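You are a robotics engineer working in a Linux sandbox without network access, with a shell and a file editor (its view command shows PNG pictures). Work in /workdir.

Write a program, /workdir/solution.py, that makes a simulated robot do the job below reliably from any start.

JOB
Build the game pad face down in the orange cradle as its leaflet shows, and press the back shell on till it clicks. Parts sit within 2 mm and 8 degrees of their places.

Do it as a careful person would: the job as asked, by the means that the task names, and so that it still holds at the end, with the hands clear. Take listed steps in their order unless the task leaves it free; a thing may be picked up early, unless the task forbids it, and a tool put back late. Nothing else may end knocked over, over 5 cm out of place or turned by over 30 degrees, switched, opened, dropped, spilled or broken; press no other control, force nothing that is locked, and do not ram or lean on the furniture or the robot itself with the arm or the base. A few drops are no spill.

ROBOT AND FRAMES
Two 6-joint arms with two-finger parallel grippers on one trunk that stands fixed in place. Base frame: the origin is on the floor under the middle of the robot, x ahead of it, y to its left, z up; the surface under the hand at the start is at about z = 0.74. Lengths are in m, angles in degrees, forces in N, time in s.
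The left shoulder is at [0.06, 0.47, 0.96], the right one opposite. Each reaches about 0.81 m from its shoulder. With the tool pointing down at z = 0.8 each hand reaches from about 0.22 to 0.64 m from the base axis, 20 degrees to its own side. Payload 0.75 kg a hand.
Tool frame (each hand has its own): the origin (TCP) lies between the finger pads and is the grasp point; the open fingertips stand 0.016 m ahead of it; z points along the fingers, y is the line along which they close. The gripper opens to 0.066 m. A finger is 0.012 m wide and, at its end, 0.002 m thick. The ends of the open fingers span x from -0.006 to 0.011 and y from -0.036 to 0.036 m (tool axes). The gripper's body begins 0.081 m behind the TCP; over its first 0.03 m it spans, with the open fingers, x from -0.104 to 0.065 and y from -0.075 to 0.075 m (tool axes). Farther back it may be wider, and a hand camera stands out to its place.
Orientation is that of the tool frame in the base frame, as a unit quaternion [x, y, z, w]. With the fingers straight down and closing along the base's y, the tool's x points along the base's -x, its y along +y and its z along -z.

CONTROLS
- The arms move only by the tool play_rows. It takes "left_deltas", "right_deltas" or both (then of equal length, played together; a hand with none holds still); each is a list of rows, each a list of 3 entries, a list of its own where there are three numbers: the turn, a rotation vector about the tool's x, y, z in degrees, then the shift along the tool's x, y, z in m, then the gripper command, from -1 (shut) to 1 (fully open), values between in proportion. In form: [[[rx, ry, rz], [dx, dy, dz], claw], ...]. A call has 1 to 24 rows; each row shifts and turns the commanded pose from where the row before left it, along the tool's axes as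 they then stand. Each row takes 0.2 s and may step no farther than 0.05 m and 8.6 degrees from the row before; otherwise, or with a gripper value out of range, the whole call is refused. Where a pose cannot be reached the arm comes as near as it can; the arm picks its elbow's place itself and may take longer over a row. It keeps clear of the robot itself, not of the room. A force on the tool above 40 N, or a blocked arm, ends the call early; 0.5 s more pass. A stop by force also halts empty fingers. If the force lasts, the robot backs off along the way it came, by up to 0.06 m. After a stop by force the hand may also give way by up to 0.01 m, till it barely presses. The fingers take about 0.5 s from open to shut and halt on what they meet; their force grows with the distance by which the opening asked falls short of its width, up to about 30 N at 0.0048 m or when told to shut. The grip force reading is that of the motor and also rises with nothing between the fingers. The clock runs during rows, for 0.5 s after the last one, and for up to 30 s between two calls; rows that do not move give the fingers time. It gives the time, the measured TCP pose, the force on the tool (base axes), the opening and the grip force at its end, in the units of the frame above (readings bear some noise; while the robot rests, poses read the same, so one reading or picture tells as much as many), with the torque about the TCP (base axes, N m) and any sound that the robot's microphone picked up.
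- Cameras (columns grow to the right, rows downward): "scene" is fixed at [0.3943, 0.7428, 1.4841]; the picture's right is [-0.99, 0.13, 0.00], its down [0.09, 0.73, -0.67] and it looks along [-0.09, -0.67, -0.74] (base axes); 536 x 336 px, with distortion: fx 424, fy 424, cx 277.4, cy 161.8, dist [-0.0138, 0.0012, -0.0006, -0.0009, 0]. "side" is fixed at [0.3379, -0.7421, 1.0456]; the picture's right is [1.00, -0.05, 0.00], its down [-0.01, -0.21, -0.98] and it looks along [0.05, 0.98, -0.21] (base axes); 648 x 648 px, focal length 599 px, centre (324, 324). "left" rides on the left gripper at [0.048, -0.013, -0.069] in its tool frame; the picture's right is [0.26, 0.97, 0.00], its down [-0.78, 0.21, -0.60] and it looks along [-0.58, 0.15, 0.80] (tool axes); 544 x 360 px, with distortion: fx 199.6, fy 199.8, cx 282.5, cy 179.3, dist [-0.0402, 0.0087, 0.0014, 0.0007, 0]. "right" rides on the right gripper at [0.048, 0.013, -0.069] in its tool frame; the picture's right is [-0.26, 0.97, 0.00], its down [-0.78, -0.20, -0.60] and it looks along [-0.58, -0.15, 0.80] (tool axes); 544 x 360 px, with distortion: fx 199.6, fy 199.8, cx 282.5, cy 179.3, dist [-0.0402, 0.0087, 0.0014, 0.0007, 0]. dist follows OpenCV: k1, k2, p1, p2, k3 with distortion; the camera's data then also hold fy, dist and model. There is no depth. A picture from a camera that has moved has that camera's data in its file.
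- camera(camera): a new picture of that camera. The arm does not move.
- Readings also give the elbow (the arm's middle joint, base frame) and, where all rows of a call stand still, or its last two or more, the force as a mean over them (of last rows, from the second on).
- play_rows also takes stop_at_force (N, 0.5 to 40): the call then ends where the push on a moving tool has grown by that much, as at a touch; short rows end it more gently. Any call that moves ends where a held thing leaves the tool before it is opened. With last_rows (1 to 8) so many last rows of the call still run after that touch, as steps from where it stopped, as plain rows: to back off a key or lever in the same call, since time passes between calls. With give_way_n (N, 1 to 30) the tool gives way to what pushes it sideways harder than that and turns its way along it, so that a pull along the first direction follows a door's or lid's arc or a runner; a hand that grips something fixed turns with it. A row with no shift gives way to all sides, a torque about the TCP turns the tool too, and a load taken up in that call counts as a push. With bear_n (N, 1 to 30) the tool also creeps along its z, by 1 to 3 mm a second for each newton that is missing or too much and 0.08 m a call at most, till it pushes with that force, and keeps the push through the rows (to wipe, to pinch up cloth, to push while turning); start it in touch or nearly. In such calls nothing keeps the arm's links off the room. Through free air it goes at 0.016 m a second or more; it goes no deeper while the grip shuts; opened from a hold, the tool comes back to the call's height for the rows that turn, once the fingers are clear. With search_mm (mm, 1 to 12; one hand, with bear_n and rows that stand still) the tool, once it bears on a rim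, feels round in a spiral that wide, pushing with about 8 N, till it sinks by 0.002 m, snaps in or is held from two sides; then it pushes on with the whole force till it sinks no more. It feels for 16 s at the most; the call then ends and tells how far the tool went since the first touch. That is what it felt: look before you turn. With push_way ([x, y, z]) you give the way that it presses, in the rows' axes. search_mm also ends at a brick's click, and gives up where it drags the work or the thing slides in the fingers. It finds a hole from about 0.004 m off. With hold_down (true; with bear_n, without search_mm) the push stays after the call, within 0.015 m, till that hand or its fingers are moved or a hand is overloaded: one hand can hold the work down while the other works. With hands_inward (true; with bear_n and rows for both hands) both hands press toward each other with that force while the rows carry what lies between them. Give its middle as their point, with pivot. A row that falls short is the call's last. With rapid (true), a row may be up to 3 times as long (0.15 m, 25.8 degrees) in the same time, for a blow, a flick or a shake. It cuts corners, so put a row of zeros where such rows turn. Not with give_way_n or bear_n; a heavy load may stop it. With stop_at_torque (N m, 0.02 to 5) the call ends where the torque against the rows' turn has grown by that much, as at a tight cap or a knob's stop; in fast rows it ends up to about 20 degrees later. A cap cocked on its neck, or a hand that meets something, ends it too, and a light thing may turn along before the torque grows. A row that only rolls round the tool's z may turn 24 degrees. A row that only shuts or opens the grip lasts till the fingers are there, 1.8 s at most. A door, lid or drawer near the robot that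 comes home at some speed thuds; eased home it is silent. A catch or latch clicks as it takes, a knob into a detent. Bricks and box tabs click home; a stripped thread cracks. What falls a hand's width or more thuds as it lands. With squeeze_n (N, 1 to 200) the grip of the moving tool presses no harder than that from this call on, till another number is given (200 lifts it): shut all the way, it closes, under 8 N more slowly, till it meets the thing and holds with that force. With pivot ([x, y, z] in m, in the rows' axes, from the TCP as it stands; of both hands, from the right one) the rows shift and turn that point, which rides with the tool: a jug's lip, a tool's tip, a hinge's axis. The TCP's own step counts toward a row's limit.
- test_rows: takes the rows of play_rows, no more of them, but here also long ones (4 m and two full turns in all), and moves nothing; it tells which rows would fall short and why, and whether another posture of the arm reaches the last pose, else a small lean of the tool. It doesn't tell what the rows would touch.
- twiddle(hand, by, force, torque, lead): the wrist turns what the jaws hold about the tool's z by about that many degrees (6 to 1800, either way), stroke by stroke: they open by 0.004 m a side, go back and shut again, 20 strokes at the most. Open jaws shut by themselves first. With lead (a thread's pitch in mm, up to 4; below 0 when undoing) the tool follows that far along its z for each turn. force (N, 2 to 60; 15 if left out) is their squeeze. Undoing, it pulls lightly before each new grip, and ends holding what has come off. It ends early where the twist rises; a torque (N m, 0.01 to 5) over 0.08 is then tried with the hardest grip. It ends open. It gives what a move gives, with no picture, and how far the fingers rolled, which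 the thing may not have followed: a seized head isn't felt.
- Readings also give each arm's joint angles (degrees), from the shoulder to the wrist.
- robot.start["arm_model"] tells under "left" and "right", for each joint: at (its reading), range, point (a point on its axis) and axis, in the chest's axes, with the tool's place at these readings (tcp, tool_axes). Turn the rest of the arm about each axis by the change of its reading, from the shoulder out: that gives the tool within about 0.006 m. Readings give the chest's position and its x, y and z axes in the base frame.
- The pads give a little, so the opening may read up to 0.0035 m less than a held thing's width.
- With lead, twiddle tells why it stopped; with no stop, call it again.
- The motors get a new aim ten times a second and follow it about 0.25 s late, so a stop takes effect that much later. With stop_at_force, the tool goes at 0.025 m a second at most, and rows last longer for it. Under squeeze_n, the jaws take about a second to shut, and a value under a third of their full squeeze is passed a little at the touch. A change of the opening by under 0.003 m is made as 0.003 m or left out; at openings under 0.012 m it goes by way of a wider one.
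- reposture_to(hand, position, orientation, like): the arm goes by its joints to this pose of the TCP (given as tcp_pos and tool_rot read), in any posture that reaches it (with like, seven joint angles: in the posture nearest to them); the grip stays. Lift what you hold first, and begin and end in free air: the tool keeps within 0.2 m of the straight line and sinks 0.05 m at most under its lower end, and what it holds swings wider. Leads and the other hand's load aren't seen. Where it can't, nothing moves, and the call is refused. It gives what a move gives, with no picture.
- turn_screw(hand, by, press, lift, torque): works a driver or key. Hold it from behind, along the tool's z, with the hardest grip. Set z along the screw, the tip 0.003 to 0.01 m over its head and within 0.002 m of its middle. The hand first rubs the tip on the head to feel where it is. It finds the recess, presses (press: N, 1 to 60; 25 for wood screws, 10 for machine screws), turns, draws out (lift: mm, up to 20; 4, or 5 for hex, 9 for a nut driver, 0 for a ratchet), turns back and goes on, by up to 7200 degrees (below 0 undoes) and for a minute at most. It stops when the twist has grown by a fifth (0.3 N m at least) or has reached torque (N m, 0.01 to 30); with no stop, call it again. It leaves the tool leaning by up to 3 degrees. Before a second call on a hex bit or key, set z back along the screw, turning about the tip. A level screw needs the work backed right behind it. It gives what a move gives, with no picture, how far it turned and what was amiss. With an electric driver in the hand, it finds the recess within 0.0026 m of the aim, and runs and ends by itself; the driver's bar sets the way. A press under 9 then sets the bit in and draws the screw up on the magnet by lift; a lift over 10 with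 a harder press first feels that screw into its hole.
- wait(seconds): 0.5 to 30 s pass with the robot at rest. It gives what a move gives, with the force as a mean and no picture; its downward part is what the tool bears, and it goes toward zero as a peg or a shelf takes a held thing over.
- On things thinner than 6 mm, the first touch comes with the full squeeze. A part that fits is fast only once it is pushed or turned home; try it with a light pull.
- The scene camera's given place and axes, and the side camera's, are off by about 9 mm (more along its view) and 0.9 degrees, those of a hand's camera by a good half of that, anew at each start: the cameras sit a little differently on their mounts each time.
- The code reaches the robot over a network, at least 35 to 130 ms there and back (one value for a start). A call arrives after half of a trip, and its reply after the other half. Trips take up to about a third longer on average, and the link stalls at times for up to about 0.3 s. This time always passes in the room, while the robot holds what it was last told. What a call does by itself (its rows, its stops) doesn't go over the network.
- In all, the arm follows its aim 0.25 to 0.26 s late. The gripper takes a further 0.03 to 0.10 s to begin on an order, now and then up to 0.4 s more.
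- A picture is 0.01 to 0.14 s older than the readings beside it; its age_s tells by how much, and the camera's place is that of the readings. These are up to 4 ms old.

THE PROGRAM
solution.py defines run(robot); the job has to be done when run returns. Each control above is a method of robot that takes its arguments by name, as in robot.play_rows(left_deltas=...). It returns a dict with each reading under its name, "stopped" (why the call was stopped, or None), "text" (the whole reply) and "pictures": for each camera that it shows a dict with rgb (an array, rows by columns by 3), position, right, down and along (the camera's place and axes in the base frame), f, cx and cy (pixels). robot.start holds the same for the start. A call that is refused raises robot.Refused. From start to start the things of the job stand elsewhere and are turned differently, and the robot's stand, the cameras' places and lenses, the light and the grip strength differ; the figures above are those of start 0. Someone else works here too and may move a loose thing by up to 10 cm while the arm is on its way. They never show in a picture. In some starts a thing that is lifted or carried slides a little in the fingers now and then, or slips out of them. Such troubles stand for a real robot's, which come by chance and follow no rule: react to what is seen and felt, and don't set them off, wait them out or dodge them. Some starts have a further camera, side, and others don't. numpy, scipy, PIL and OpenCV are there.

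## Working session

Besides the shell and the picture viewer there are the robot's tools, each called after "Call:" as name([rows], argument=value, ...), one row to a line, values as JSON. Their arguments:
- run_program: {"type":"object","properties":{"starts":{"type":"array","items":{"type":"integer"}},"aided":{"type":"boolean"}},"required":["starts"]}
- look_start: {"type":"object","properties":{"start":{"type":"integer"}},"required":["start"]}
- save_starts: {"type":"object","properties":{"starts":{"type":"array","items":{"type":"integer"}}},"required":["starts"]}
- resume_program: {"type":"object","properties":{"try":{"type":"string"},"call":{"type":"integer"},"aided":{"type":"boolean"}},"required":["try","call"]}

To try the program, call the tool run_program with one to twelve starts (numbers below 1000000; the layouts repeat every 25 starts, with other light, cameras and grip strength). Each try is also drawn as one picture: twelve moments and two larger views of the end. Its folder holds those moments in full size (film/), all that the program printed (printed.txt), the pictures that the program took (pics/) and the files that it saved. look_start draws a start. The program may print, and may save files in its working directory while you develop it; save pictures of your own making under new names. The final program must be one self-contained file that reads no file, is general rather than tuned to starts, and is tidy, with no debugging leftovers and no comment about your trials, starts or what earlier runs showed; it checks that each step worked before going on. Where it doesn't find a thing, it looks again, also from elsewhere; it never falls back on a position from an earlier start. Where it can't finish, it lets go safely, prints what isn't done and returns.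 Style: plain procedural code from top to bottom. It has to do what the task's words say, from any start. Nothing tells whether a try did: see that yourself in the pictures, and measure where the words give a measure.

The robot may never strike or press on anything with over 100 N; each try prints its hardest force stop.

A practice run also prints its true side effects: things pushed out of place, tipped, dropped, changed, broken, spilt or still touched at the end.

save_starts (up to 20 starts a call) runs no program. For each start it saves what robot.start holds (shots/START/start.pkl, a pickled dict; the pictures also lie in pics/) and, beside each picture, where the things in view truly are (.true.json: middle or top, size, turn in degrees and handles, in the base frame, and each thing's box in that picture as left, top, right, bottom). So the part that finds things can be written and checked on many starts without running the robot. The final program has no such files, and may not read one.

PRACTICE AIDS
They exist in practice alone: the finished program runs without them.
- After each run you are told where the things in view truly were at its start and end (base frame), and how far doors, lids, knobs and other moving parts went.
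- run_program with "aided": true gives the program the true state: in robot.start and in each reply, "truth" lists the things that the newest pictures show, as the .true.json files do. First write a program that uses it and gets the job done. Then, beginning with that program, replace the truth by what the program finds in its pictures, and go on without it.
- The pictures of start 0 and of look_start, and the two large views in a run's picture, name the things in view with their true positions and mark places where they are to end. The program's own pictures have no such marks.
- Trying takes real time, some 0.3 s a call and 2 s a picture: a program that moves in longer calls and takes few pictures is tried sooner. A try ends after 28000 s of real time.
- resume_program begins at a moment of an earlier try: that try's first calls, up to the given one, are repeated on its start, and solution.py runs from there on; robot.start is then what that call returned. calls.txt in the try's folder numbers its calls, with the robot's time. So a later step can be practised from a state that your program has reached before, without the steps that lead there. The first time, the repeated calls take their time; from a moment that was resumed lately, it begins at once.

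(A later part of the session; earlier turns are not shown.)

```bash
cd /workdir && cat tools/n.sh; bash tools/n.sh 033_start415 58 90 XXXX 260; echo; bash tools/n.sh 033_start411 104 150 XXXX 260
```

```text
#!/bin/bash
# n.sh RUN_startS from to [grep -vE pattern]
awk -F'[][]' -v a=$2 -v b=$3 '$2>=a && $2<=b' /workdir/runs/$1/notes.txt | grep -vE "${4:-^$}" | tr -s ' ' | sed 's/\[ /[/g; s/ \]/]/g' | cut -c1-${5:-170}
[58] nudge [-0.15 1.02 0.9 0.15 -2.23 0.46] miss [-0.38 -0.51 0.42]
[59] track front shell s0.79 q0.48 n934 t0.02 d0.12 [-0.01 0. 0.09 0.01 -0.08 0.92]
[59] track first menu key s1.00 q0.84 n28 t0.01 d0.10 [2.04 -1.04 -1.58 0.22 0.43 1.56]
[60] nudge [-0.11 -1.98 0.96 0.71 0.35 -1.13] miss [1.19 0.35 0.02]
[61] nudge [-0.34 8.92 -19.01 2.22 9.12 -4.86] miss [0.1 0.97 -0.61]
[62] FORCED DROP first menu key [516.5 -18.36 789.45]
[63] LOST first menu key TRUE [524, 20, 762] y160 t44
[65] nudge [0.49 -4.55 3.67 -0.01 0.99 0.14] miss [-1.51 -1.46 -1.01]
[68] track front shell s0.90 q0.46 n1062 t0.03 d0.17 [-0.4 0.43 0.6 1.32 0.11 0.05]
[68] REVIEW True []
[70] track front shell s0.90 q0.49 n1057 t0.03 d0.19 [0.23 0.19 0.01 0.18 0.12 -0.18]
[72] track front shell s0.84 q0.43 n998 t0.02 d0.20 [0.55 0.3 0.17 -0.92 -0.43 0.1]
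[74] track front shell s0.85 q0.43 n1005 t0.02 d0.19 [0.48 -0. 0.13 -0.44 -0.54 -0.11]
[76] track front shell s0.83 q0.41 n987 t0.02 d0.18 [0.57 -0.03 0.14 0.52 -0.1 0.12]
[76] LOCATE first menu key 2.10 [-1821, -1574, -1307, -1780] tilt 130 [-35.09 10.51 11.12]
[76] plan first menu key left w5.2 g8 c2.0 lean 150 tilt 130 cost 17.33 spot (array([0.3, 0.2]), 180) q [-48. 59. 50. 12. 54. 154.]
[79] track front shell s0.85 q0.47 n997 t0.02 d0.14 [-0.01 -0.26 0.06 0.45 0.09 0.35]
[79] track first menu key s0.63 q0.32 n67 t0.03 d0.12 [2.37 -1.6 -3.13 0.73 -0.31 1.06]
[79] GAVE UP first menu key
[81] real 208.32 cpu 29.52

[104] nudge [0.14 -1.06 -0.97 -0.48 2.12 0.46] miss [-0.2 0.49 0.85]
[105] nudge [-0.98 5.74 -12.28 0.09 6.74 -0.78] miss [0.01 0.14 0.16]
[106] FORCED DROP second menu key [471.27 -64.47 788.71]
[107] LOST second menu key TRUE [476, -51, 761] y-174 t82
[109] nudge [-0.01 -1.65 -2.56 -0.01 4.21 0.03] miss [-0.12 -0.19 -0.88]
[112] track front shell s0.86 q0.45 n991 t0.02 d0.17 [-0.75 0.15 0.34 -0.11 0.33 -0.51]
[112] track first menu key s1.00 q0.68 n54 t0.01 d0.16 [0.68 -0.83 -0.49 0.03 -0.03 0.43]
[112] REVIEW True []
[114] track front shell s0.90 q0.50 n1023 t0.02 d0.19 [0.24 0.07 -0.04 0.01 0.69 -0.03]
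[116] track front shell s0.91 q0.50 n1055 t0.02 d0.14 [0.34 0.27 0.07 -0.03 -0.09 -0.09]
[118] track front shell s0.79 q0.43 n920 t0.02 d0.14 [0.15 0.07 0.21 -0.14 -0.38 0.27]
[120] track front shell s0.79 q0.46 n907 t0.02 d0.13 [0.21 -0. -0.06 -0.48 -0.56 0.02]
[120] LOCATE second menu key 2.50 [-2117, -2155, -3313, -3398] tilt 79 [-13.2 13.17 10.71]
[120] plan second menu key right w2.0 g5 c7.0 lean 90 tilt 79 cost 40.04 spot (array([0.52, -0.25]), 100) q [37. 46. 81. 38. 35. 89.]
[123] track front shell s0.92 q0.59 n1021 t0.01 d0.16 [-0.18 -0.06 0.11 0.05 -0.57 -0.39]
[123] track second menu key s0.96 q0.80 n73 t0.02 d0.15 [0.63 -4.81 0.28 -0.05 -0.21 -0.34]
[123] plan second menu key right w2.0 g5 c7.0 lean 90 tilt 80 cost 39.84 spot (array([0.52, -0.25]), 100) q [37. 46. 79. 38. 37. 90.]
[124] nudge [0.95 5.17 -4.75 -0.26 0.51 1.25] miss [-0.89 -0.77 -0.69]
[125] track front shell s0.93 q0.59 n1049 t0.01 d0.13 [0.05 -0.06 -0.03 0.08 0.17 0.25]
[125] track second menu key s1.00 q0.86 n65 t0.01 d0.12 [-0.22 -1.15 -2.42 -0.43 0.14 0.34]
[126] nudge [0.54 2.29 -2.93 -1.72 0.86 2.81] miss [2.08 -0.29 2.98]
[127] nudge [0.11 0.25 0.11 0.22 -0.02 -0.33] miss [2.29 0.22 2.8]
[127] FAILED PICK
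[128] nudge [-1.14 -4.55 3.79 -0.34 1.58 -0.55] miss [0.57 0.43 0.19]
[128] plan second menu key right w2.0 g5 c7.0 lean 90 tilt 81 cost 42.85 spot (array([0.52, -0.25]), 100) q [37. 47. 78. 36. 38. 92.]
[130] track front shell s0.93 q0.58 n1057 t0.02 d0.17 [-0. -0.09 -0.18 0.18 -0.06 -0.14]
[130] track second menu key s0.90 q0.53 n82 t0.01 d0.16 [1.58 -2.91 3.22 1.02 0.56 0.78]
[130] plan second menu key right w2.0 g5 c7.0 lean 90 tilt 81 cost 43.08 spot (array([0.52, -0.25]), 100) q [37. 47. 78. 36. 38. 91.]
[133] track front shell s0.92 q0.56 n1018 t0.01 d0.16 [0.12 -0.01 -0. 0. -0.19 -0.14]
[133] track second menu key s0.97 q0.77 n77 t0.01 d0.15 [1.15 -2.93 0.19 0.04 0.04 -0.36]
[133] plan second menu key right w2.0 g5 c7.0 lean 90 tilt 82 cost 43.01 spot (array([0.52, -0.25]), 100) q [37. 47. 77. 36. 39. 92.]
[134] nudge [1.21 4.7 -3.65 0.18 -1.24 0.78] miss [0.08 0.09 -0.2]
[135] track front shell s0.94 q0.58 n1071 t0.01 d0.13 [-0.06 -0.04 0.03 -0.17 0.26 0.45]
[135] track second menu key s1.00 q0.82 n65 t0.01 d0.12 [0.48 -0.48 -2.01 1.09 0.37 0.28]
[136] nudge [0.55 1.87 -1.96 -0.89 0.09 0.93] miss [2.92 -0.6 3.57]
[137] nudge [0.25 0.1 0.6 0.34 -0.63 -0.26] miss [3.48 0.66 2.98]
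[137] FAILED PICK
[138] nudge [-1.05 -4.55 3.65 -1.06 1.91 0.07] miss [0.59 0.07 -0.72]
[138] plan second menu key right w2.0 g5 c7.0 lean 90 tilt 82 cost 45.97 spot (array([0.52, -0.25]), 100) q [37. 47. 77. 35. 40. 92.]
[140] track front shell s0.91 q0.57 n1017 t0.02 d0.17 [-0.07 -0.07 0.01 0.15 -0.55 -0.11]
[140] track second menu key s0.91 q0.56 n80 t0.01 d0.16 [1.96 -1.67 3.63 1.48 -0.26 1.26]
[140] plan second menu key right w2.0 g5 c7.0 lean 90 tilt 82 cost 45.97 spot (array([0.52, -0.25]), 100) q [37. 47. 77. 36. 39. 92.]
[143] track front shell s0.93 q0.57 n1028 t0.01 d0.16 [0.04 0.02 -0.14 -0. -0.54 -0.21]
[143] track second menu key s0.98 q0.72 n80 t0.02 d0.15 [1.52 -2.71 0.72 0.08 -1.07 -0.27]
[143] plan second menu key right w2.0 g5 c7.0 lean 90 tilt 82 cost 45.93 spot (array([0.52, -0.25]), 100) q [37. 48. 76. 36. 40. 92.]
[144] nudge [1.26 4.65 -3.68 0.21 -0.94 0.2] miss [-0.7 0.01 -0.35]
[145] track front shell s0.93 q0.58 n1054 t0.01 d0.13 [-0.06 -0.19 -0.05 0.45 0.12 -0.36]
[145] track second menu key s1.00 q0.83 n67 t0.01 d0.12 [0.78 -0.74 -2.36 0.47 -0.53 0.16]
[146] nudge [0.44 2.03 -2.14 -0.54 0.23 0.87] miss [1.84 0.12 3.16]
[147] nudge [0.17 0.17 0.24 -0.15 -0.25 0.12] miss [2.12 0.52 2.77]
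[147] FAILED PICK
[148] nudge [-1.19 -4.42 3.51 -0.6 1.79 -0.14] miss [-0.43 0.64 0.39]
[148] GAVE UP second menu key
[149] real 357.42 cpu 44.58
```

```bash
cd /workdir && python tools/dropsum.py 033 2>&1 | grep "413 311" | cut -c1-1500; bash tools/n.sh 033_start413 325 400 "track front|nudge" 220 | head -70
```

```text
start413 311 direction key  TRUE [459, 2, 767] y111 t0 L325 pw30.0g8t1/0 c STOP st337 TRUE [452, 29, 771] y-47 t165 no no no L364 pw9.4g4t13/9 c D WEDGED 381 STILL S383 pw9.4g8t1/0 M L396 pw15.0g4t41/4 M L407 pw11.4g8t132/13 M L418 pw9.4g8t55/3 M L429 pw11.4g8t128/13 M L440 pw15.0g8t48/2 M L495 pw9.4g8t52/5 
[325] LOCATE direction key 2.88 [-5395, -5480, -6478, -6505] tilt 4 [33.63 -3.98 16.51]
[325] plan direction key left w30.0 g8 c0.0 lean 19 tilt 4 cost 1.12 spot None q [-50. 49. 68. 1. 40. -1.]
[328] track direction key s0.73 q0.49 n129 t0.02 d0.13 [-2.27 -1.86 9.96 1.17 -1.21 1.76]
[328] plan direction key left w30.0 g8 c0.0 lean 19 tilt 1 cost 0.83 spot None q [-51. 51. 64. 4. 45. -12.]
[330] track direction key s0.72 q0.32 n156 t0.02 d0.11 [-0.03 -0.48 1.01 0.44 -1.09 1.14]
[332] closed 29.00 of 30.00 force 31.00 [-2.5, 2.8, 0.3]
[334] track direction key s0.63 q0.39 n88 t0.02 d0.10 [-0.95 -1.27 0.79 0.65 -0.95 0.83]
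[336] track direction key s0.77 q0.62 n110 t0.02 d0.10 [0.03 0.2 0.89 0.2 -0.44 0.43]
[337] TEXT play_rows stopped in row 3 (left hand): the held thing left the tool; the commanded pose is now the measured one
[337] STOP stopped in row 3 (left hand): the held thing left the tool; the commanded pose is now the measured one
[337] LOST direction key TRUE [452, 29, 771] y-47 t165
[344] track direction key s1.00 q0.96 n24 t0.13 d0.15 [0.69 -0.99 -0.72 -0.58 -0.46 -2.85]
[344] track direction key s0.62 q0.43 n39 t0.12 d0.15 [-5.71 5.24 11.48 1.41 0.6 -9.34]
[344] track direction key s0.32 q0.24 n33 t0.01 d0.15 [-4.58 -0.35 -3.35 -1.82 1.02 -13.78]
[346] track direction key s0.79 q0.68 n26 t0.11 d0.15 [3.87 3.16 3.24 0.17 -0.72 -3.39]
[346] track direction key s0.32 q0.15 n35 t0.07 d0.15 [-13.12 1.13 -1.83 0.39 0.97 -1.24]
[346] track direction key s0.34 q0.20 n52 t0.09 d0.14 [-8.72 -6.35 -1.55 -0.4 2.22 -0.55]
[346] RESULT direction key unseen TRUE [452, 29, 771] y-47 t165
[348] track first menu key s0.63 q0.40 n33 t0.02 d0.16 [-1.11 0.05 0.81 -0.63 0.26 -0.06]
[348] REVIEW True ['first menu key', 'second menu key']
[352] track second menu key s0.40 q0.20 n26 t0.10 d0.15 [-0.72 10.54 2.31 0.59 0.38 -0.29]
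[352] track second menu key s0.41 q0.19 n29 t0.10 d0.15 [-0.91 3.7 1.23 0.78 -1.19 -3.28]
[352] track second menu key s0.41 q0.18 n27 t0.10 d0.15 [-2.24 4.16 3.13 0.4 -1.46 -9.48]
[352] RESULT second menu key unseen TRUE [452, 26, 755] y-90 t0
[354] track first menu key s0.75 q0.61 n45 t0.02 d0.15 [-1.56 1.2 -0.48 0.03 0.22 -0.39]
[356] track first menu key s0.47 q0.37 n28 t0.02 d0.15 [-1.63 -0.23 -0.02 -0.15 0.09 0.12]
[356] RESULT first menu key unseen TRUE [452, 45, 755] y-90 t0
[364] LOCATE first menu key 2.21 [-906, -1016, -975, -1493] tilt 13 [-11.55 -10.71 3.23]
[364] plan first menu key left w9.4 g4 c4.5 lean 10 tilt 13 cost 9.91 spot (array([0.4, 0.1]), 0) q [-48. 58. 50. 3. 72. -136.]
[368] track first menu key s0.78 q0.64 n35 t0.02 d0.14 [2.42 -0.31 1.34 -0.17 0.37 0.36]
[368] plan first menu key left w9.4 g4 c4.5 lean 10 tilt 13 cost 9.68 spot (array([0.4, 0.1]), 0) q [-48. 59. 49. 3. 74. -137.]
[370] track first menu key s0.60 q0.45 n26 t0.01 d0.11 [-0.7 -0.12 0.83 -0. -0.26 -0.2]
[373] closed 11.30 of 9.40 force 30.60 [5.0, -7.4, 0.4]
[375] track first menu key s0.39 q0.18 n19 t0.02 d0.10 [1.02 0.61 -1.89 -0.72 0.59 -0.4]
[375] SLIPPED? TRUE [453, 43, 768] y-91 t0
[375] track first menu key s0.25 q0.12 n11 t0.05 d0.10 [1.53 5.34 -0.8 5.59 0.83 4.33]
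[377] track first menu key s0.40 q0.34 n20 t0.01 d0.10 [-1.62 0.03 2.25 -0.99 -0.02 -0.44]
[377] SLIPPED? TRUE [401, 92, 762] y-89 t9
[377] track first menu key s0.54 q0.40 n31 t0.01 d0.10 [-3.88 4.08 1.51 -0.21 0.11 -4.69]
[378] put down at 10.57 TRUE [404, 90, 758] y-89 t9
[381] WEDGED 0.02
[383] STILL SQUEEZING
[386] plan first menu key left w9.4 g8 c0.0 lean 10 tilt 1 cost 0.18 spot None q [-45. 39. 88. -10. 45. -128.]
[388] recognise first menu key s0.31 q0.16 n68 t0.14 d0.15 [0.27 -0.01 0.05 -0.55 -0.94 -0.05]
[388] recognise first menu key s0.35 q0.20 n74 t0.13 d0.15 [0.01 8.31 1.45 -0.53 -0.23 0.45]
[388] recognise first menu key s0.38 q0.21 n80 t0.13 d0.15 [0.01 -11.58 -2.07 1.74 -0.37 0.79]
[388] recognise first menu key s0.27 q0.12 n57 t0.11 d0.15 [0.02 1.1 0.23 0.6 -0.06 -0.21]
[388] recognise first menu key s0.27 q0.16 n48 t0.12 d0.15 [0.23 10.77 1.71 -1.06 0.54 3.85]
[388] recognise first menu key s0.42 q0.31 n66 t0.18 d0.16 [-0.11 0.01 -1.52 -1.39 0.68 0.04]
[388] recognise first menu key s0.18 q0.04 n41 t0.12 d0.15 [-3.84 0.02 0.66 0.12 -0.04 -0.15]
[388] recognise first menu key s0.35 q0.19 n53 t0.18 d0.16 [-0.18 -5.46 -1.12 0.29 -1.28 1.33]
[388] track first menu key s0.44 q0.28 n89 t0.17 d0.14 [-3.12 26.73 -12.55 -8.54 -1.44 3.08]
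[388] MOVED first menu key TRUE [368, 102, 747] y-122 t6
[390] recognise first menu key s0.45 q0.28 n30 t0.02 d0.19 [-0.02 -9.84 -1.82 0.18 -0.48 -0.11]
[390] recognise first menu key s0.43 q0.27 n29 t0.02 d0.18 [-0.01 19.37 3.34 -3.56 -0.37 0.47]
[390] recognise first menu key s0.52 q0.30 n38 t0.02 d0.18 [-0.01 -4.41 -0.71 1.42 -0.16 -1.25]
[390] recognise first menu key s0.45 q0.25 n30 t0.02 d0.18 [0.02 -21.22 -3.83 1.54 -0.31 -0.24]
[390] recognise first menu key s0.42 q0.23 n32 t0.02 d0.18 [0. 35.68 6.24 -4.47 -0.8 2.7]
[390] recognise first menu key s0.53 q0.33 n41 t0.02 d0.18 [-0.05 7.8 1.38 -1.88 -0.07 1.93]
[390] recognise first menu key s0.52 q0.29 n39 t0.02 d0.18 [0.04 -22.53 -3.89 4.14 -0.24 -0.51]
[390] recognise first menu key s0.53 q0.29 n39 t0.02 d0.18 [0.05 16.64 3.02 -1.54 -0.09 -1.51]
[390] recognise first menu key s0.57 q0.36 n43 t0.02 d0.18 [-0.06 8.53 1.5 -1.88 -0.23 2.12]
[392] recognise first menu key s0.57 q0.38 n47 t0.06 d0.15 [-0.02 0. 1.18 1.83 0.93 -0.06]
[392] recognise first menu key s0.51 q0.38 n42 t0.06 d0.15 [-0.03 -0.01 -13.92 0.27 0.93 -0.01]
[392] recognise first menu key s0.40 q0.19 n37 t0.08 d0.15 [-5.99 0. 1.06 0.11 1. 0.12]
[392] recognise first menu key s0.47 q0.31 n36 t0.06 d0.16 [0.02 0.01 -1.74 1.51 -1.06 -0.05]
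[392] recognise first menu key s0.32 q0.10 n32 t0.07 d0.15 [22.48 0.02 -3.95 0.22 0.79 1.26]
[392] recognise first menu key s0.46 q0.27 n34 t0.06 d0.16 [0.02 0. -18.36 1.14 -1.35 -0.09]
[392] recognise first menu key s0.51 q0.31 n40 t0.06 d0.16 [0.01 -5.56 -0.99 1.2 -0.15 0.86]
[392] recognise first menu key s0.38 q0.24 n33 t0.06 d0.16 [-0. 1.38 0.25 -0.59 -0.49 2.12]
```

```bash
cd /workdir && cat src/g_moving.py; cat exp/drops2.py
```

```text
# ---------------------------------------------------------------- what the hands must keep clear of

STAND_FRONT, STAND_TOP = 0.175, 0.835


@cache
def hand_points(opening):
    """Points on the fingers and on the gripper's body, with its camera and room to draw back, in the tool's frame."""
    outline = ((52, -62), (66, -73), (68, -95), (68, -120), (64, -145), (40, -175), (0, -200),
               (-110, -170), (-110, -130), (-110, -88), (-70, -84))
    points = [[(x, y, -73) for x in (-35, 0, 35) for y in np.linspace(-78, 78, 7)],
              [(x, y, z) for x, z in outline for y in (-25, 0, 25)]]
    for side in (1, -1):
        rings = [at_height(*level) for level in finger_levels(opening, side)]
        rings += [rings[-1] + share * (rings[-2] - rings[-1]) for share in (0.1, 0.2, 0.35, 0.5, 0.75)]
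        points += rings + [(ring + np.roll(ring, 1, axis=0))[::2] / 2 for ring in rings]
    return np.vstack(points) * MM


def cells(points):
    return tuple(np.clip(np.rint((points[:, :2] - MAP_CORNER) / MM), 0, MAP_SIZE - 1).astype(int).T)


def height_map(job, without=None):
    """How high the robot's stand and the known parts reach over each square millimetre."""
    heights = np.full(MAP_SIZE, TABLE_Z, np.float32)
    heights[:int((STAND_FRONT - MAP_CORNER[0]) / MM)] = STAND_TOP
    lens = SimpleNamespace(focal=10 / MM, centre=np.array([110, 110]))
    for part in job.parts:
        if part.pose is not None and part is not without:
            row, column = np.clip(np.ravel(cells(where(part)[None, :3, 3])), 110, MAP_SIZE - 110)
            above = shift(*(MAP_CORNER + (row * MM, column * MM)), TABLE_Z + 10) @ rot("z", -90) @ DOWN
            near = render(lens, [(TARGET, part.mesh, inverse(above) @ where(part))], np.zeros(2), (220, 220)).near
            window = heights[row - 110:row + 110, column - 110:column + 110]
            np.maximum(window, TABLE_Z + 10 - 1 / np.maximum(near, 0.1), out=window)
    return heights


def widened(heights, millimetres):
    return cv2.dilate(heights, np.ones((2 * millimetres + 1,) * 2, np.uint8))


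def clearance(heights, points):
    return float(np.min(points[:, 2] - heights[cells(points)]))


# ---------------------------------------------------------------- moving the arms

# A joint stays put until its command leads it by sag + friction. Per joint (degrees): a constant, the sag per
# load, the friction, and the friction per load. These are refined with every move. GIVE: how soft each one is.
LEAD = np.array([[0, 0, 0.22, 0], [0, -1.2, 0.2, 0.5], [0, -1.2, 0.15, 0.4],
                 [0, -8, 0.17, 0], [0, -8, 0.2, 0], [0, 0, 0.27, 0]], float)
LEAD_DOUBT = np.array([[0.05, 0, 0.1, 0], [0.2, 0.3, 0.1, 0.2], [0.2, 0.4, 0.1, 0.2],
                       [0.2, 6, 0.1, 2], [0.2, 6, 0.1, 2], [0.1, 0, 0.1, 0]])
GIVE = np.array([1, 1, 1, 5, 5, 5])
COMMAND_SCATTER = twist_scale(0.17, 0.5)
PARK = {"left": shift(0.3, 0.42, 1.0) @ DOWN, "right": shift(0.3, -0.42, 1.0) @ DOWN}


class Dropped(Exception):
    """The held part has slipped out of the fingers."""


def read_pose(reply, hand):
    return make_pose(Rotation.from_quat(reply[hand + "_tool_rot"]).as_matrix(), reply[hand + "_tcp_pos"])


def take_readings(job, reply):
    job.reply = reply
    for arm in job.arms:
        arm_moved(job, arm, joints_for(arm.hand, read_pose(reply, arm.hand)))
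        arm.opening = reply[arm.hand + "_gripper_width"]


def row_between(start, end, claw):
    step = to_twist(inverse(start) @ end)
    return [np.degrees(step[:3]).round(2).tolist(), step[3:].round(4).tolist(), claw]


def play(job, arm, poses, **options):
    """Take the arm's command through these poses. False if the robot cut the move short."""
    rows = []
    for pose in poses:
        while True:
            step = to_twist(inverse(arm.command) @ pose)
            pieces = np.ceil(max(np.degrees(norm(step[:3])) / 8.5, norm(step[3:]) / 0.049, 1))
            rows.append(row_between(np.eye(4), from_twist(step / pieces), arm.claw))
            arm.command = arm.command @ from_twist(np.r_[np.radians(rows[-1][0]), rows[-1][1]])
            if pieces == 1:
                break
    for first in range(0, len(rows), 24):
        take_readings(job, job.robot.play_rows(**{arm.hand + "_deltas": rows[first:first + 24]}, **options))
        cut_short = job.reply["stopped"] or "out of reach" in job.reply["text"]
        if cut_short:
            note("STOP", job.reply["stopped"])  #dev
            arm.command, arm.in_step = forward(arm.hand, arm.q + friction(arm, arm.q)[0]), False
            break
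    if load_of(job, arm) and (arm.opening < arm.empty_at or "left the tool" in job.reply["text"]):
        raise Dropped
    return not cut_short


def friction(arm, q):
    """For each joint the lead of the command at which it hangs slack, and the further lead at which it moves."""
    loads = gravity_loads(q)
    return arm.lead[:, 0] + arm.lead[:, 1] * loads, np.maximum(arm.lead[:, 2] + arm.lead[:, 3] * np.abs(loads), 0.05)


def joint_slopes(arm, q):
    return slopes_of(lambda angles: forward(arm.hand, angles), q)


def learn_friction(arm, ways):
    """Refine the arm's leads from where it has come to rest, its joints having last turned these ways (-1 to 1)."""
    loads = gravity_loads(arm.q)
    terms = (np.eye(6)[..., None] * np.c_[np.ones(6), loads, ways, ways * np.abs(loads)]).reshape(6, -1)
    scatter = np.linalg.inv(joint_slopes(arm, arm.q)) * COMMAND_SCATTER
    noise = scatter @ scatter.T + np.diag((0.04 + friction(arm, arm.q)[1] * (1.08 - np.abs(ways))) ** 2)
    arm.lead_doubt[::4, ::4] += np.eye(6) * (0.01 + 0.01 * min(norm(arm.q - arm.learnt_at), 10)) ** 2
    shared = arm.lead_doubt @ terms.T
    gain = shared @ np.linalg.inv(terms @ shared + noise)
    miss = joints_for(arm.hand, arm.command) - arm.q - terms @ arm.lead.ravel()
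    note_lead(arm, ways, miss)  #dev
    arm.lead += (gain @ miss).reshape(6, 4) / max(1, np.abs(miss).max())
    arm.lead_doubt -= gain @ shared.T
    arm.learnt_at = arm.q


def get_in_step(job, arm):
    """In free air, give the arm an absolute command, so that the program knows what it is aiming at."""
    pose = forward(arm.hand, arm.q + friction(arm, arm.q)[0])
    try:
        take_readings(job, job.robot.reposture_to(hand=arm.hand, position=pose[:3, 3].tolist(),
                                                  orientation=Rotation.from_matrix(pose[:3, :3]).as_quat().tolist()))
    except job.robot.Refused:
        return
    arm.command, arm.in_step = pose, True


def claw_for(opening):
    return float(np.clip(opening / 0.033 - 1, -1, 1))


def set_jaws(job, arm, opening, squeeze=200):
    arm.claw = claw_for(opening)
    play(job, arm, [arm.command], squeeze_n=squeeze)


def route(job, arm, goal, margin):
    """Tool poses, a row apart, that lead to the goal with this margin over everything on the way."""
    load, start = load_of(job, arm), where(arm)
    heights, points = widened(height_map(job, load), 12), hand_points(arm.opening)
    if load:
        points = np.vstack([points, apply(load.pose, np.vstack([load.mesh.start, load.mesh.middle]))])
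    angles = np.linspace(joints_for(arm.hand, start), joints_for(arm.hand, goal), 41)
    wrists = np.linspace(apply(start, (0, 0, -HAND_LENGTH)), apply(goal, (0, 0, -HAND_LENGTH)), 41)
    poses = [make_pose(forward(arm.hand, q)[:3, :3], wrist) @ shift(0, 0, HAND_LENGTH) for q, wrist in zip(angles, wrists)]
    places = np.array([pose[:2, 3] for pose in poses])
    needed = np.array([max(0, margin - clearance(heights, apply(pose, points))) for pose in poses])
    lifts = np.max(needed - 0.5 * np.linalg.norm(places - places[:, None], axis=2), axis=1)
    poses = ([shift(0, 0, lift) @ start for lift in np.arange(0, lifts[0], 0.002)]
             + [shift(0, 0, lift) @ pose for lift, pose in zip(lifts, poses)]
             + [shift(0, 0, lift) @ goal for lift in np.arange(0, lifts[-1], 0.002)[::-1]])
    effort = np.cumsum([0] + [max(angle_between(a, b) / 7.5, norm(a[:3, 3] - b[:3, 3]) / 0.035, 1e-6)
                              for a, b in zip(poses, poses[1:])])
    pace = np.cumsum([0.25, 0.6] + [1] * int(np.ceil(max(effort[-1] - 1.7, 0))) + [0.6, 0.25])
    stops = np.minimum(np.interp(pace / pace[-1] * effort[-1], effort, np.arange(len(poses))), len(poses) - 1.000001)
    return [poses[int(stop)] @ from_twist(stop % 1 * to_twist(inverse(poses[int(stop)]) @ poses[int(stop) + 1]))
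            for stop in stops]


def travel(job, arm, goal):
    """Move through free air to a tool pose, after parking the other arm. False if it doesn't get there."""
    for other in job.arms:
        if other is not arm and not other.parked and goal is not PARK[arm.hand]:
            travel(job, other, PARK[other.hand])
    for margin in (0.02, 0.045):
        if not arm.in_step:
            low = clearance(height_map(job, load_of(job, arm)), apply(where(arm), hand_points(arm.opening)))
            if low < 0.04:
                play(job, arm, [shift(0, 0, lift) @ arm.command for lift in (0.01, 0.025, 0.04)])
            get_in_step(job, arm)
        path = np.array([arm.q] + [motor_angles(arm, pose) for pose in route(job, arm, goal, margin)])
        commands = []
        for q, step in zip(path[1:], np.diff(path, axis=0)):
            slack, band = friction(arm, q)
            commands.append(forward(arm.hand, q + slack + band * np.tanh(step / 0.05)))
        arrived = play(job, arm, commands + commands[-1:])
        arm.parked = arrived and goal is PARK[arm.hand]
        if arrived:
            learn_friction(arm, np.tanh((path[-1] - path[-2]) / 0.3))
            return True
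    return False


def make_gauge(frame, degrees, millimetres):
    """Matrix that gives a twist of the tool a length over 1 where this frame in it strays by more than these."""
    return adjoint(inverse(frame)) / twist_scale(degrees, millimetres)[:, None]


def nudge(job, arm, goal, touching=False):
    """One short, straight move. Gives how far (mm) the fingertips have stayed above the goal."""
    wanted = motor_angles(arm, goal)
    slopes, (slack, band), step = joint_slopes(arm, wanted), friction(arm, wanted), wanted - arm.q
    length = max(norm(slopes[3:] @ step) / 0.012, np.degrees(norm(slopes[:3] @ step)) / 4)
    shares = np.sin(np.linspace(0, np.pi / 2, int(1.5 * length) + 2)) if length > 0.25 else [1]
    ways = np.tanh(1.5 * step / np.linalg.norm(np.linalg.inv(slopes) * COMMAND_SCATTER, axis=1))
    play(job, arm, [forward(arm.hand, wanted + slack + ways * band + (share - 1) * step) for share in shares])
    short = (apply(where(arm), FINGERTIP) - apply(goal, FINGERTIP))[2] / MM
    if arm.in_step and not touching and short < 2:
        learn_friction(arm, ways)
    note("  nudge", step, "miss", (apply(where(arm), FINGERTIP) - apply(goal, FINGERTIP)) * 1e3)  #dev
    return short


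def settle(job, arm, goal, gauge, tries):
    """Nudge the tool until it is at the goal, as near as the gauge asks. False if something holds it up."""
    held_up = 0
    for done in range(tries):
        if norm(gauge @ to_twist(inverse(goal) @ where(arm))) < 1 + 0.5 * done / tries:
            break
        held_up = held_up + 1 if nudge(job, arm, goal) > 2.5 else 0
        if held_up == 2 or not arm.in_step:
            return False
    return True


def pressing(arm):
    """The lead of the joints' commands, per metre of depth, with which the soft arm pushes straight down."""
    fall = -where(arm)[2, :3] @ joint_slopes(arm, arm.q)[3:]
    return GIVE * fall / (GIVE * fall @ fall)


def rub(job, arm, goal):
    """Slide toward a tool pose while pressing down lightly and swinging from side to side."""
    press, (slack, band) = 2.5 * MM * pressing(arm), friction(arm, arm.q)
    path = np.linspace(arm.q, motor_angles(arm, goal), 9)
    path[1::2, 0] += np.degrees(1.7 * MM / norm(goal[:2, 3] - SHOULDER[arm.hand][:2])) * np.array([1, -1, 1, -1])
    ways, commands = np.sign(press), []
    for q, step in zip(path[1:], np.diff(path, axis=0)):
        ways = np.clip(ways + step / 0.01, -1, 1)
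        commands.append(forward(arm.hand, q + slack + press + band * ways))
    play(job, arm, commands)
_feed_in = feed_in
_D = SimpleNamespace(dropped=set(), rng=None)
def feed_in(job, arm, part, seat):
    if _D.rng is None: _D.rng = np.random.default_rng(int(job.robot.start["pictures"]["left"]["rgb"].sum()))
    if part.kind == "key" and part.name not in _D.dropped:
        _D.dropped.add(part.name)
        if _D.rng.random() < 0.7:
            target = shift(seat[0, 3] + _D.rng.uniform(-.02, .02), _D.rng.uniform(-.018, .018), seat[2, 3]) @ rot("z", yaw_of(seat))
            nudge(job, arm, tool_for(part, where(job.shell) @ seat, part.gate + 22))
            nudge(job, arm, tool_for(part, where(job.shell) @ target, part.gate + 28))
            take_readings(job, job.robot.play_rows(**{arm.hand + "_deltas": [[[0, 0, 0], [0, 0, 0], claw_for(arm.opening + 0.008)]]}))
            note("FORCED DROP", part.name, where(part)[:3, 3] * 1e3)
            play(job, arm, [arm.command])
            raise Dropped
    return _feed_in(job, arm, part, seat)
def assemble(job):
    while still_to_do(job):
        part = still_to_do(job)[0]
        if part.kind == "pad": return
        if not part.tries: checkpoint(job, part)
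        part.tries += 1
        if part.tries > MOST_TRIES or not find(job, part):
            note("GAVE UP", part.name); print("gave up", part.name)
            return
        advance(job, part)
```

```bash
cd /workdir && cat src/f_seeing.py
```

```text
# ---------------------------------------------------------------- finding and following the parts in the pictures

MAP_CORNER, MAP_SIZE = np.array([0.04, -0.6]), np.array([800, 1200])
STUMP_HEIGHT = 0.008
FREE_MARGIN = 7
TARGET = 0
COST = attrgetter("cost")


def camera_pose(picture):
    left, _, right = np.linalg.svd(np.c_[picture["right"], picture["down"], picture["along"]])
    return make_pose(left @ right, picture["position"])


def calibrate_camera(arm, picture):
    """Learn from the open fingers how the camera sits on the hand, and from the mat how it sees colours."""
    view, mount = make_view(picture), inverse(forward(arm.hand, arm.q)) @ camera_pose(picture)
    mesh, doubt, fits = finger_mesh(arm.opening), adjoint(mount) @ variance(0.4, (4, 4, 8)) @ adjoint(mount).T, []
    for depth in np.arange(-15, 22, 3) * MM:
        pose = shift(0, 0, depth) @ inverse(mount)
        for reach in (60, 16):
            pose = best_shift(view, [(FINGERS, mesh, pose)], FINGERS, -UP, reach)[1]
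        fits.append(fit_pose(view, [(FINGERS, mesh, pose)], FINGERS, -mount[2, :3], pose, inverse(mount), doubt,
                             WIDE_SEARCH))
    fit = max(filter(None, fits), key=lambda fit: fit.quality)
    red, green, blue = view.image.transpose(2, 0, 1)
    mat = view.image[(green > 1.15 * red) & (green > 1.02 * blue) & (green > 60)]
    if fit.quality > arm.eye_quality and len(mat) > 10000:
        arm.eye, arm.eye_quality = fit.pose, fit.quality
        arm.gains = np.float32(PAINT["mat"] / np.median(mat, axis=0))
    note("eye", arm.hand, fit.share, fit.quality, arm.gains)  #dev


def tone(colours):
    """Colours on a scale on which light and shade count for little."""
    logs = np.log(np.maximum(np.float32(colours), 0) + 12)
    return logs - 0.75 * logs.mean(axis=-1, keepdims=True)


def unlike(view, paint):
    return np.linalg.norm(view.tones - tone(PAINT[paint]), axis=2)


def look(job, arm):
    """A new picture from a hand's camera."""
    picture = job.robot.camera(camera=arm.hand)["pictures"][arm.hand]
    if arm.eye_quality < 0.5 and arm.opening > 0.06 and not load_of(job, arm):
        calibrate_camera(arm, picture)
    view = make_view(picture)
    view.image *= arm.gains
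    view.arm, view.fingers = arm, (FINGERS, finger_mesh(arm.opening), arm.eye)
    view.tones = tone(cv2.GaussianBlur(view.image, (0, 0), 1.2)[::FINE, ::FINE])
    view.hidden = grow(render(view, [view.fingers], np.zeros(2), view.size, 1 / FINE).face > 0, 3)
    view.mat = (unlike(view, "mat") < 0.14) & ~view.hidden
    return view


def load_of(job, arm):
    return next((part for part in job.parts if part.parent is arm), None)


def world_in(view):
    """Pose of the base frame in the camera."""
    return view.arm.eye @ inverse(where(view.arm))


def on_map(view, mask, height):
    """Which cells of the map, taken at this height over the table, lie in a mask of the picture."""
    pose = world_in(view) @ shift(*MAP_CORNER, TABLE_Z + height)
    lens = np.array([[view.focal, 0, view.centre[0]], [0, view.focal, view.centre[1]], [0, 0, FINE]])
    to_picture = lens @ np.c_[pose[:3, 1] * MM, pose[:3, 0] * MM, pose[:3, 3]]
    steep = rays(view, FINE * np.indices(mask.shape)[::-1].transpose(1, 2, 0)) @ pose[:3, 2] < -0.45
    return cv2.warpPerspective(np.uint8(mask & steep), to_picture, tuple(MAP_SIZE[::-1]),
                               flags=cv2.WARP_INVERSE_MAP | cv2.INTER_NEAREST) > 0


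def covered_by(view, parts, paints=PAINT):
    """The pixels that show these paints on these parts, as far as their places are known."""
    bodies = [(TARGET, part.mesh, world_in(view) @ where(part)) for part in parts if part.pose is not None]
    drawing = render(view, bodies, np.zeros(2), view.size, 1 / FINE)
    wanted = np.array([paint in paints for paint in PAINT])[drawing.paint] & (drawing.owner == TARGET)
    return grow(wanted[drawing.face], 1)


def colour_at(view, part, outline, height):
    """The colour that a picture shows along an outline on a part, at this height (mm) in the part's frame."""
    pixels = project(view, apply(world_in(view) @ where(part), at_height(outline, height) * MM))
    return np.median(cv2.remap(view.image, np.float32([pixels]), None, cv2.INTER_LINEAR)[0], axis=0)


def note_mat(job, view):
    """Mark on the map where a picture shows bare mat, and where it does so with a safe margin."""
    bare = on_map(view, view.mat, 0)
    job.bare |= bare
    job.free |= ~grow(cv2.medianBlur(np.uint8(~bare), 3), FREE_MARGIN)


def note_stumps(job, view):
    """Mark on the map the rests and holders that a close picture shows."""
    strange = (view.tones[..., 1] - view.tones[..., 0] < 0.09) & ~view.hidden & ~grow(covered_by(view, job.parts), 1)
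    job.stumps |= on_map(view, strange, STUMP_HEIGHT - MM)
    job.stumps &= ~on_map(view, view.mat, MM)
    note_mat(job, view)


def shape_of(part):
    """A part's mesh as it is now: between the fingers a key is in the shade, and a rubber pad is squashed."""
    mesh, held = SimpleNamespace(**vars(part.mesh)), part.parent is not None and part.parent.kind == "arm"
    if held and part.kind == "key":
        mesh.light = 0.0
    if held and part.kind == "pad":
        across = np.abs(part.pose[1, :3]).argmax()
        squash = max(0, 1 - (part.parent.opening + 0.8 * MM) / part.size[across])
        scale = 1 + squash * np.where(np.arange(3) == across, -1, 0.4)
        mesh.start, mesh.end, mesh.middle = mesh.start * scale, mesh.end * scale, mesh.middle * scale
    return mesh


def scenery(job, view, part, pose):
    """The bodies to draw for a part at this pose in the camera: itself, the fingers and its neighbours."""
    def cone(thing, at):
        distance = norm(at[:3, 3])
        return at[:3, 3] / distance, np.arcsin(min(1, (norm(thing.size) / 2 + 0.012) / distance))

    bodies, camera = [(TARGET, shape_of(part), pose), view.fingers], world_in(view)
    axis, width = cone(part, pose)
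    for other in job.parts:
        if other is not part and other.pose is not None:
            at = camera @ where(other)
            other_axis, other_width = cone(other, at)
            if axis @ other_axis > np.cos(width + other_width):
                bodies.append((TARGET + 1, other.mesh, at))
    return bodies


def believable(fit, share):
    """Whether about this share of a fit's edges is in the picture, in the right colours. Of many, fewer will do."""
    return (fit is not None and fit.share > share - min(fit.count / 4000, 0.15) and fit.count >= 10
            and fit.support.min() > share - 0.4 and fit.tint < 0.06)


def refit(view, bodies, fit, prior, doubt):
    """Where the picture doesn't bear out a fit's turn or place, try again from either side of it."""
    start, length = fit.pose, np.ptp(bodies[0][1].start[:, 0])
    strides = np.diag([0, 0, 0.01 / length, 0.003 + 0.06 * length, 0.004, 0])[2:5]
    for axis, step in product(np.argsort(fit.support), (1, -1, 2, -2)):
        if fit.share > 0.25 and fit.count > 40 and fit.support[axis] < 0.5:
            guess = start @ from_twist(step * strides[axis])
            other = fit_pose(view, bodies, TARGET, world_in(view)[:3, 2], guess, prior, doubt, WIDE_SEARCH)
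            fit = other if other and other.quality > fit.quality else fit
    return fit


def take_in(job, view, part, fit):
    """Correct the filter by a fit. Blur distorts a small thing, so its distance and its turn count for less."""
    pose, matrix = relative(job, view.arm, part)
    surprise, middle = to_twist(inverse(view.arm.eye @ pose) @ fit.pose), shift(0, 0, part.size[2] / 2)
    sight = inverse(fit.pose @ middle)[:3, 3]
    pixels = part.size.max() * view.focal / norm(sight)
    blur = 1.2 / pixels + (13 / pixels) ** 2
    noise = variance(0.05 + 35 * blur, 0.7 * norm(sight))
    noise[3:, 3:] += np.outer(sight, sight) * blur ** 2
    correct(job, matrix, fit.information, fit.information @ surprise + fit.pull,
            adjoint(middle) @ noise @ adjoint(middle).T)


def track(job, view, part, share=0.62, quality=0.0):
    """Fit a part near where it is expected, and correct the filter by it. False if it isn't seen there."""
    pose, matrix = relative(job, view.arm, part)
    pose, up = view.arm.eye @ pose, world_in(view)[:3, 2]
    if pose[2, 3] < 0.02:
        return False
    doubt = 4 * matrix @ job.doubt @ matrix.T + variance(0.5, 0.5)
    bodies = scenery(job, view, part, pose)
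    reach = np.clip(np.sqrt(np.trace(doubt[3:, 3:])) * view.focal / pose[2, 3], 8, 80)
    fit = fit_pose(view, bodies, TARGET, up, pose, pose, doubt, CLOSE_SEARCH) if reach < 14 else None
    if not believable(fit, 0.85):
        guess = best_shift(view, bodies, TARGET, up, reach)[1]
        wide = fit_pose(view, bodies, TARGET, up, guess, pose, doubt, WIDE_SEARCH)
        fit = max(filter(None, (fit, wide)), key=lambda fit: fit.quality, default=None)
        fit = fit and refit(view, bodies, fit, pose, doubt)
    note_fit("track", job, view, part, fit, pose)  #dev
    if not believable(fit, share) or fit.quality < quality:
        return False
    surprise = to_twist(inverse(pose) @ fit.pose)
    if surprise @ np.linalg.solve(doubt, surprise) > 12:
        return False
    take_in(job, view, part, fit)
    return True


def middle_of(part):
    return apply(where(part), part.size * UP / 2)


def spot_under(part):
    return shift(*middle_of(part)[:2], TABLE_Z) @ rot("z", yaw_of(where(part)))


def lose(job, part):
    """The part is not where it was thought to be. Once touched, it may lie any way round, and on other things."""
    part.missed.append(spot_under(part))
    part.sure, part.done, part.upset = False, False, part.touched
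    suppose(job, part, None, 0)


def often_missed(part, spot):
    return sum(apart(spot, place) < 0.02 for place in part.missed) >= 3


def patches(job, view, part):
    """Patches of a part's colour and about its size, the likeliest first, as poses on the table under them."""
    distance, colour, heights = unlike(view, part.paint), tone(PAINT[part.paint]), height_map(job, part)
    others = [other for other in job.parts if other is not part]
    alike = [paint for paint in PAINT if not part.upset or norm(tone(PAINT[paint]) - colour) < 0.3]
    mask = (distance < unlike(view, "mat")) & (distance < 0.2 + 0.4 * norm(colour - colour.mean())) & ~view.hidden
    camera, familiar, found = inverse(world_in(view)), view.mat | covered_by(view, others), []
    span = int((part.size[1] + 0.02) * view.focal / FINE / (camera[2, 3] - TABLE_Z))
    mask &= ~grow(~grow(familiar | view.hidden, span), span + 1) & ~covered_by(view, others, alike)
    _, labels, stats, _ = cv2.connectedComponentsWithStats(np.uint8(mask))
    for label in 1 + np.flatnonzero(stats[1:, cv2.CC_STAT_AREA] >= 10):
        blob = labels == label
        ways = rays(view, FINE * np.argwhere(blob)[:, ::-1]) @ camera[:3, :3].T
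        if ways[:, 2].max() > -0.15:
            continue
        for level in TABLE_Z + np.array([0.026, 0.018, 0.01]):
            points = camera[:2, 3] + ways[:, :2] * (level - camera[2, 3]) / ways[:, 2:]
            if part.upset and np.median(heights[cells(points)]) > level - 0.01:
                break
        (x, y), sides, angle = cv2.minAreaRect(np.float32(points))
        misfit = norm(np.log((np.sort(sides) + 0.004) / (np.sort(part.size[:2]) + 0.004)))
        if misfit < 0.7 and 0.17 < x < 0.76 and abs(y) < 0.52:
            rim = grow(blob, 5) & ~grow(blob, 2) & ~view.hidden
            surround = familiar[rim].sum() / (rim.sum() + 1)
            if surround > 0.3:
                pose = shift(x, y, TABLE_Z) @ rot("z", angle + 90 * (sides[1] > sides[0]))
                found.append((misfit + 3 * np.median(distance[blob]) - surround, pose))
    return [pose for _, pose in sorted(found, key=lambda entry: entry[0])]


def laid_down(part, turn):
    """The pose, over a spot, of a part that lies there turned like this."""
    return shift(*-apply(turn, part.size * UP / 2)[:2], -apply(turn, part.mesh.start)[:, 2].min()) @ turn


def resting_poses(part, rise):
    """The ways a part may lie on something this high at a spot, and the doubt about them in the spot's axes."""
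    period = 360 // part.turns
    uneven = rise > MM or part.kind in ("pad", "board") or part.upset and part.kind != "key"
    doubt = variance((8, 8, 15), (15, 15, 4)) if uneven else variance((0.05, 0.05, 15), (15, 15, 0.05))
    if part.kind == "key":
        turns = [rot("z", turn) for turn in range(0, period, 15)]
        if part.upset:
            turns += [turn @ rot("x", 180) for turn in turns]
            turns += [rot("z", turn) @ rot(axis, 80) for turn in range(0, 360, 20) for axis in "xy"[:1 + period // 180]]
        return [laid_down(part, turn) for turn in turns if not uneven], doubt
    turns = [base + extra for base in range(0, period, 90 if part.kind == "pad" else 180) for extra in (-7, 0, 7)]
    leans = [("x", 0)] + [("x", 16), ("x", -16)] * int(uneven) + [("y", 16), ("y", -16)] * (part.kind == "pad")
    return [shift(0, 0, max(rise, 0.006 * uneven)) @ rot("z", turn) @ rot(*lean) for turn in turns for lean in leans], doubt


def share_for(part):
    """The share of its edges by which a part is recognised: less, the more often it was missed."""
    return max(0.56, 0.7 - 0.08 * (part.kind == "board") - 0.04 * len(part.missed))


def recognise(job, view, part, spot, reach=0.008):
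    """Try each way the part may lie near a spot on the table, and adopt the best if the picture bears it out."""
    camera, hand = world_in(view), sensitivity(job, view.arm)
    up, depth, others = camera[:3, 2], (camera @ spot)[2, 3], scenery(job, view, part, camera @ spot)[1:]
    if depth < 0.03:
        return False
    rise = np.percentile(height_map(job, part)[cells(apply(spot, part.mesh.start))], 70) - TABLE_Z if part.upset else 0
    (restings, spot_doubt), guesses, fits = resting_poses(part, rise), [], []

    def attempt(pose, doubt, fit=None):
        bodies, sway = [(TARGET, part.mesh, pose)] + others, adjoint(inverse(pose) @ view.arm.eye) @ hand
        seen_doubt = doubt + sway @ job.doubt @ sway.T
        fit = (refit(view, bodies, fit, pose, seen_doubt) if fit
               else fit_pose(view, bodies, TARGET, up, pose, pose, seen_doubt, WIDE_SEARCH))
        note_fit("recognise", job, view, part, fit, pose)  #dev
        if fit and fit.tint < 0.06 and fit.count > part.upset * min(part.size[0] * view.focal / depth, 60):
            fits.append((pose, doubt, fit, seen_doubt))
            fits.sort(key=lambda entry: -entry[2].quality)

    for resting in restings:
        bodies, turn = [(TARGET, part.mesh, camera @ spot @ resting)] + others, adjoint(inverse(resting))
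        guesses.append((*best_shift(view, bodies, TARGET, up, (reach + 0.15 * part.size[0]) * view.focal / depth),
                        turn @ spot_doubt @ turn.T))
    for _, pose, doubt in sorted(guesses, key=lambda guess: -guess[0])[:8 if part.upset else 3]:
        attempt(pose, doubt)
    if fits and part.turns == 1:
        attempt(fits[0][2].pose @ rot("z", 180), fits[0][1])
    if not fits or fits[0][2].share < 0.4:
        return False
    attempt(*fits[0][:3])
    pose, doubt, fit, seen_doubt = fits[0]
    if not believable(fit, share_for(part)):
        return False
    surprise = to_twist(inverse(pose) @ fit.pose)
    expected = surprise @ np.linalg.solve(seen_doubt, surprise) < 20
    suppose(job, part, inverse(camera) @ pose, doubt if expected else variance(10, 10))
    take_in(job, view, part, fit)
    part.sure = norm(fit.pose[:3, 3]) < 0.19
    return True


def discover(job, view, part):
    """Look for a part anywhere in a picture, except where it was often sought in vain."""
    spots = [spot for spot in patches(job, view, part) if not often_missed(part, spot)][:3]
    found = any(recognise(job, view, part, spot) for spot in spots)
    part.sure, part.hints = False, [] if found else part.hints + spots
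    return found



# ---------------------------------------------------------------- finding a key that has fallen among other parts

def mismatch(tones, colours):
    miss = tones - tone(colours)
    return np.linalg.norm(miss - 0.5 * miss.mean(axis=-1, keepdims=True), axis=-1)


def agreement(shot, window, drawn):
    """For each pixel of a window, how well the edges and colours of a drawing agree with the picture."""
    edges, miss = edge_field(2 * drawn), mismatch(shot.tones[window], cv2.GaussianBlur(drawn, (0, 0), 0.9))
    return np.sum(edges * (2 * shot.edges[window] - edges), axis=2) - 2 * np.minimum(miss, 0.8)


def make_shot(job, view, key):
    """A picture, a drawing of all that is known in it, and where it shows a key's colour instead."""
    camera = world_in(view)
    known = [(TARGET, part.mesh, camera @ where(part)) for part in job.parts if part.pose is not None]
    drawing = render(view, known + [view.fingers], np.full(2, -0.5), view.size, 1 / FINE)
    ground, own = shade(drawing, camera[:3, 2])[drawing.face], mismatch(view.tones, 0.8 * np.array(PAINT[key.paint]))
    trace = (own < np.minimum(mismatch(view.tones, cv2.GaussianBlur(ground, (0, 0), 0.9)) - 0.05, 0.3)) & ~view.hidden
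    shot = SimpleNamespace(focal=view.focal / FINE, centre=view.centre / FINE, size=view.size // FINE, camera=camera,
                           tones=view.tones, edges=edge_field(2 * view.image[::FINE, ::FINE]), ground=ground,
                           near=drawing.near, trace=cv2.GaussianBlur(np.float32(trace), (0, 0), 400 * key.size[0]))
    shot.without = agreement(shot, np.s_[:], ground)
    return shot


def gain_from(shot, key, pose):
    """How much better the drawing agrees with the picture if it has a key at this pose."""
    bodies = [(TARGET, key.mesh, shot.camera @ pose)]
    frame = window_for(shot, bodies, TARGET, 6)
    if frame is None:
        return 0.0
    drawing, window = render(shot, bodies, *frame), tuple(map(slice, frame[0], frame[0] + frame[1]))[::-1]
    in_front = (drawing.near > shot.near[window])[..., None]
    drawn = np.where(in_front, shade(drawing, shot.camera[:3, 2])[drawing.face], shot.ground[window])
    return np.sum(agreement(shot, window, drawn) - shot.without[window])


def locate(job, key, shots, spot):
    """Seek the pose, on or against the other parts, at which a key best explains pictures from several sides."""
    heights, dice, centred = height_map(job), np.random.default_rng(key.tries), shift(*-key.size * UP / 2)
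    under, beside = -widened(-heights, 1), widened(heights, 6)
    places = np.mgrid[-100:101:2, -100:101:2, 5:38:2].reshape(3, 101 * 101, -1).T * MM + spot[:3, 3]
    votes = sum(cv2.remap(shot.trace, np.float32(project(shot, apply(shot.camera, places))), None, cv2.INTER_LINEAR)
                ** 0.5 for shot in shots) * (widened(heights, 12)[cells(places[0])] > TABLE_Z + MM)

    def rated(pose):
        points = apply(pose @ centred, key.mesh.start)
        unrest = max(0, -clearance(under, points)) + max(0, clearance(beside, points) - MM)
        return SimpleNamespace(pose=pose, cost=25 * unrest / MM - sum(gain_from(shot, key, pose @ centred) for shot in shots))

    if votes.max() < 1.4:
        return False
    middle, finds = places.reshape(-1, 3)[votes.argmax()], []
    turns = np.array(sorted(Rotation.random(300, dice).as_matrix(), key=lambda turn: turn[2, 2]))
    for alike in np.split(turns, (50, 150, 250)):
        guesses = [rated(make_pose(turn, middle - 0.004 * max(turn[2, 2], 0) * UP)) for turn in alike]
        for stride in np.geomspace(1, 0.1, 110):
            guesses = [min(guess, rated(guess.pose @ from_twist(stride * dice.normal(0, twist_scale(14, 1.8)))), key=COST)
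                       for guess in sorted(guesses, key=COST)[:int(10.1 * stride)]]
        finds += guesses
    best = min(finds, key=COST)
    note("LOCATE", key.name, votes.max(), [round(find.cost) for find in finds], "tilt", round(tilt_of(best.pose)), (inverse(where(job.shell)) @ best.pose)[:3, 3] * 1e3)  #dev
    key.sure = best.cost < -75 * key.size[0] / MM
    if key.sure:
        suppose(job, key, inverse(where(job.shell)) @ best.pose @ centred, variance(3, 0.7), job.shell)
        attach(job, key, None)
    return key.sure
```

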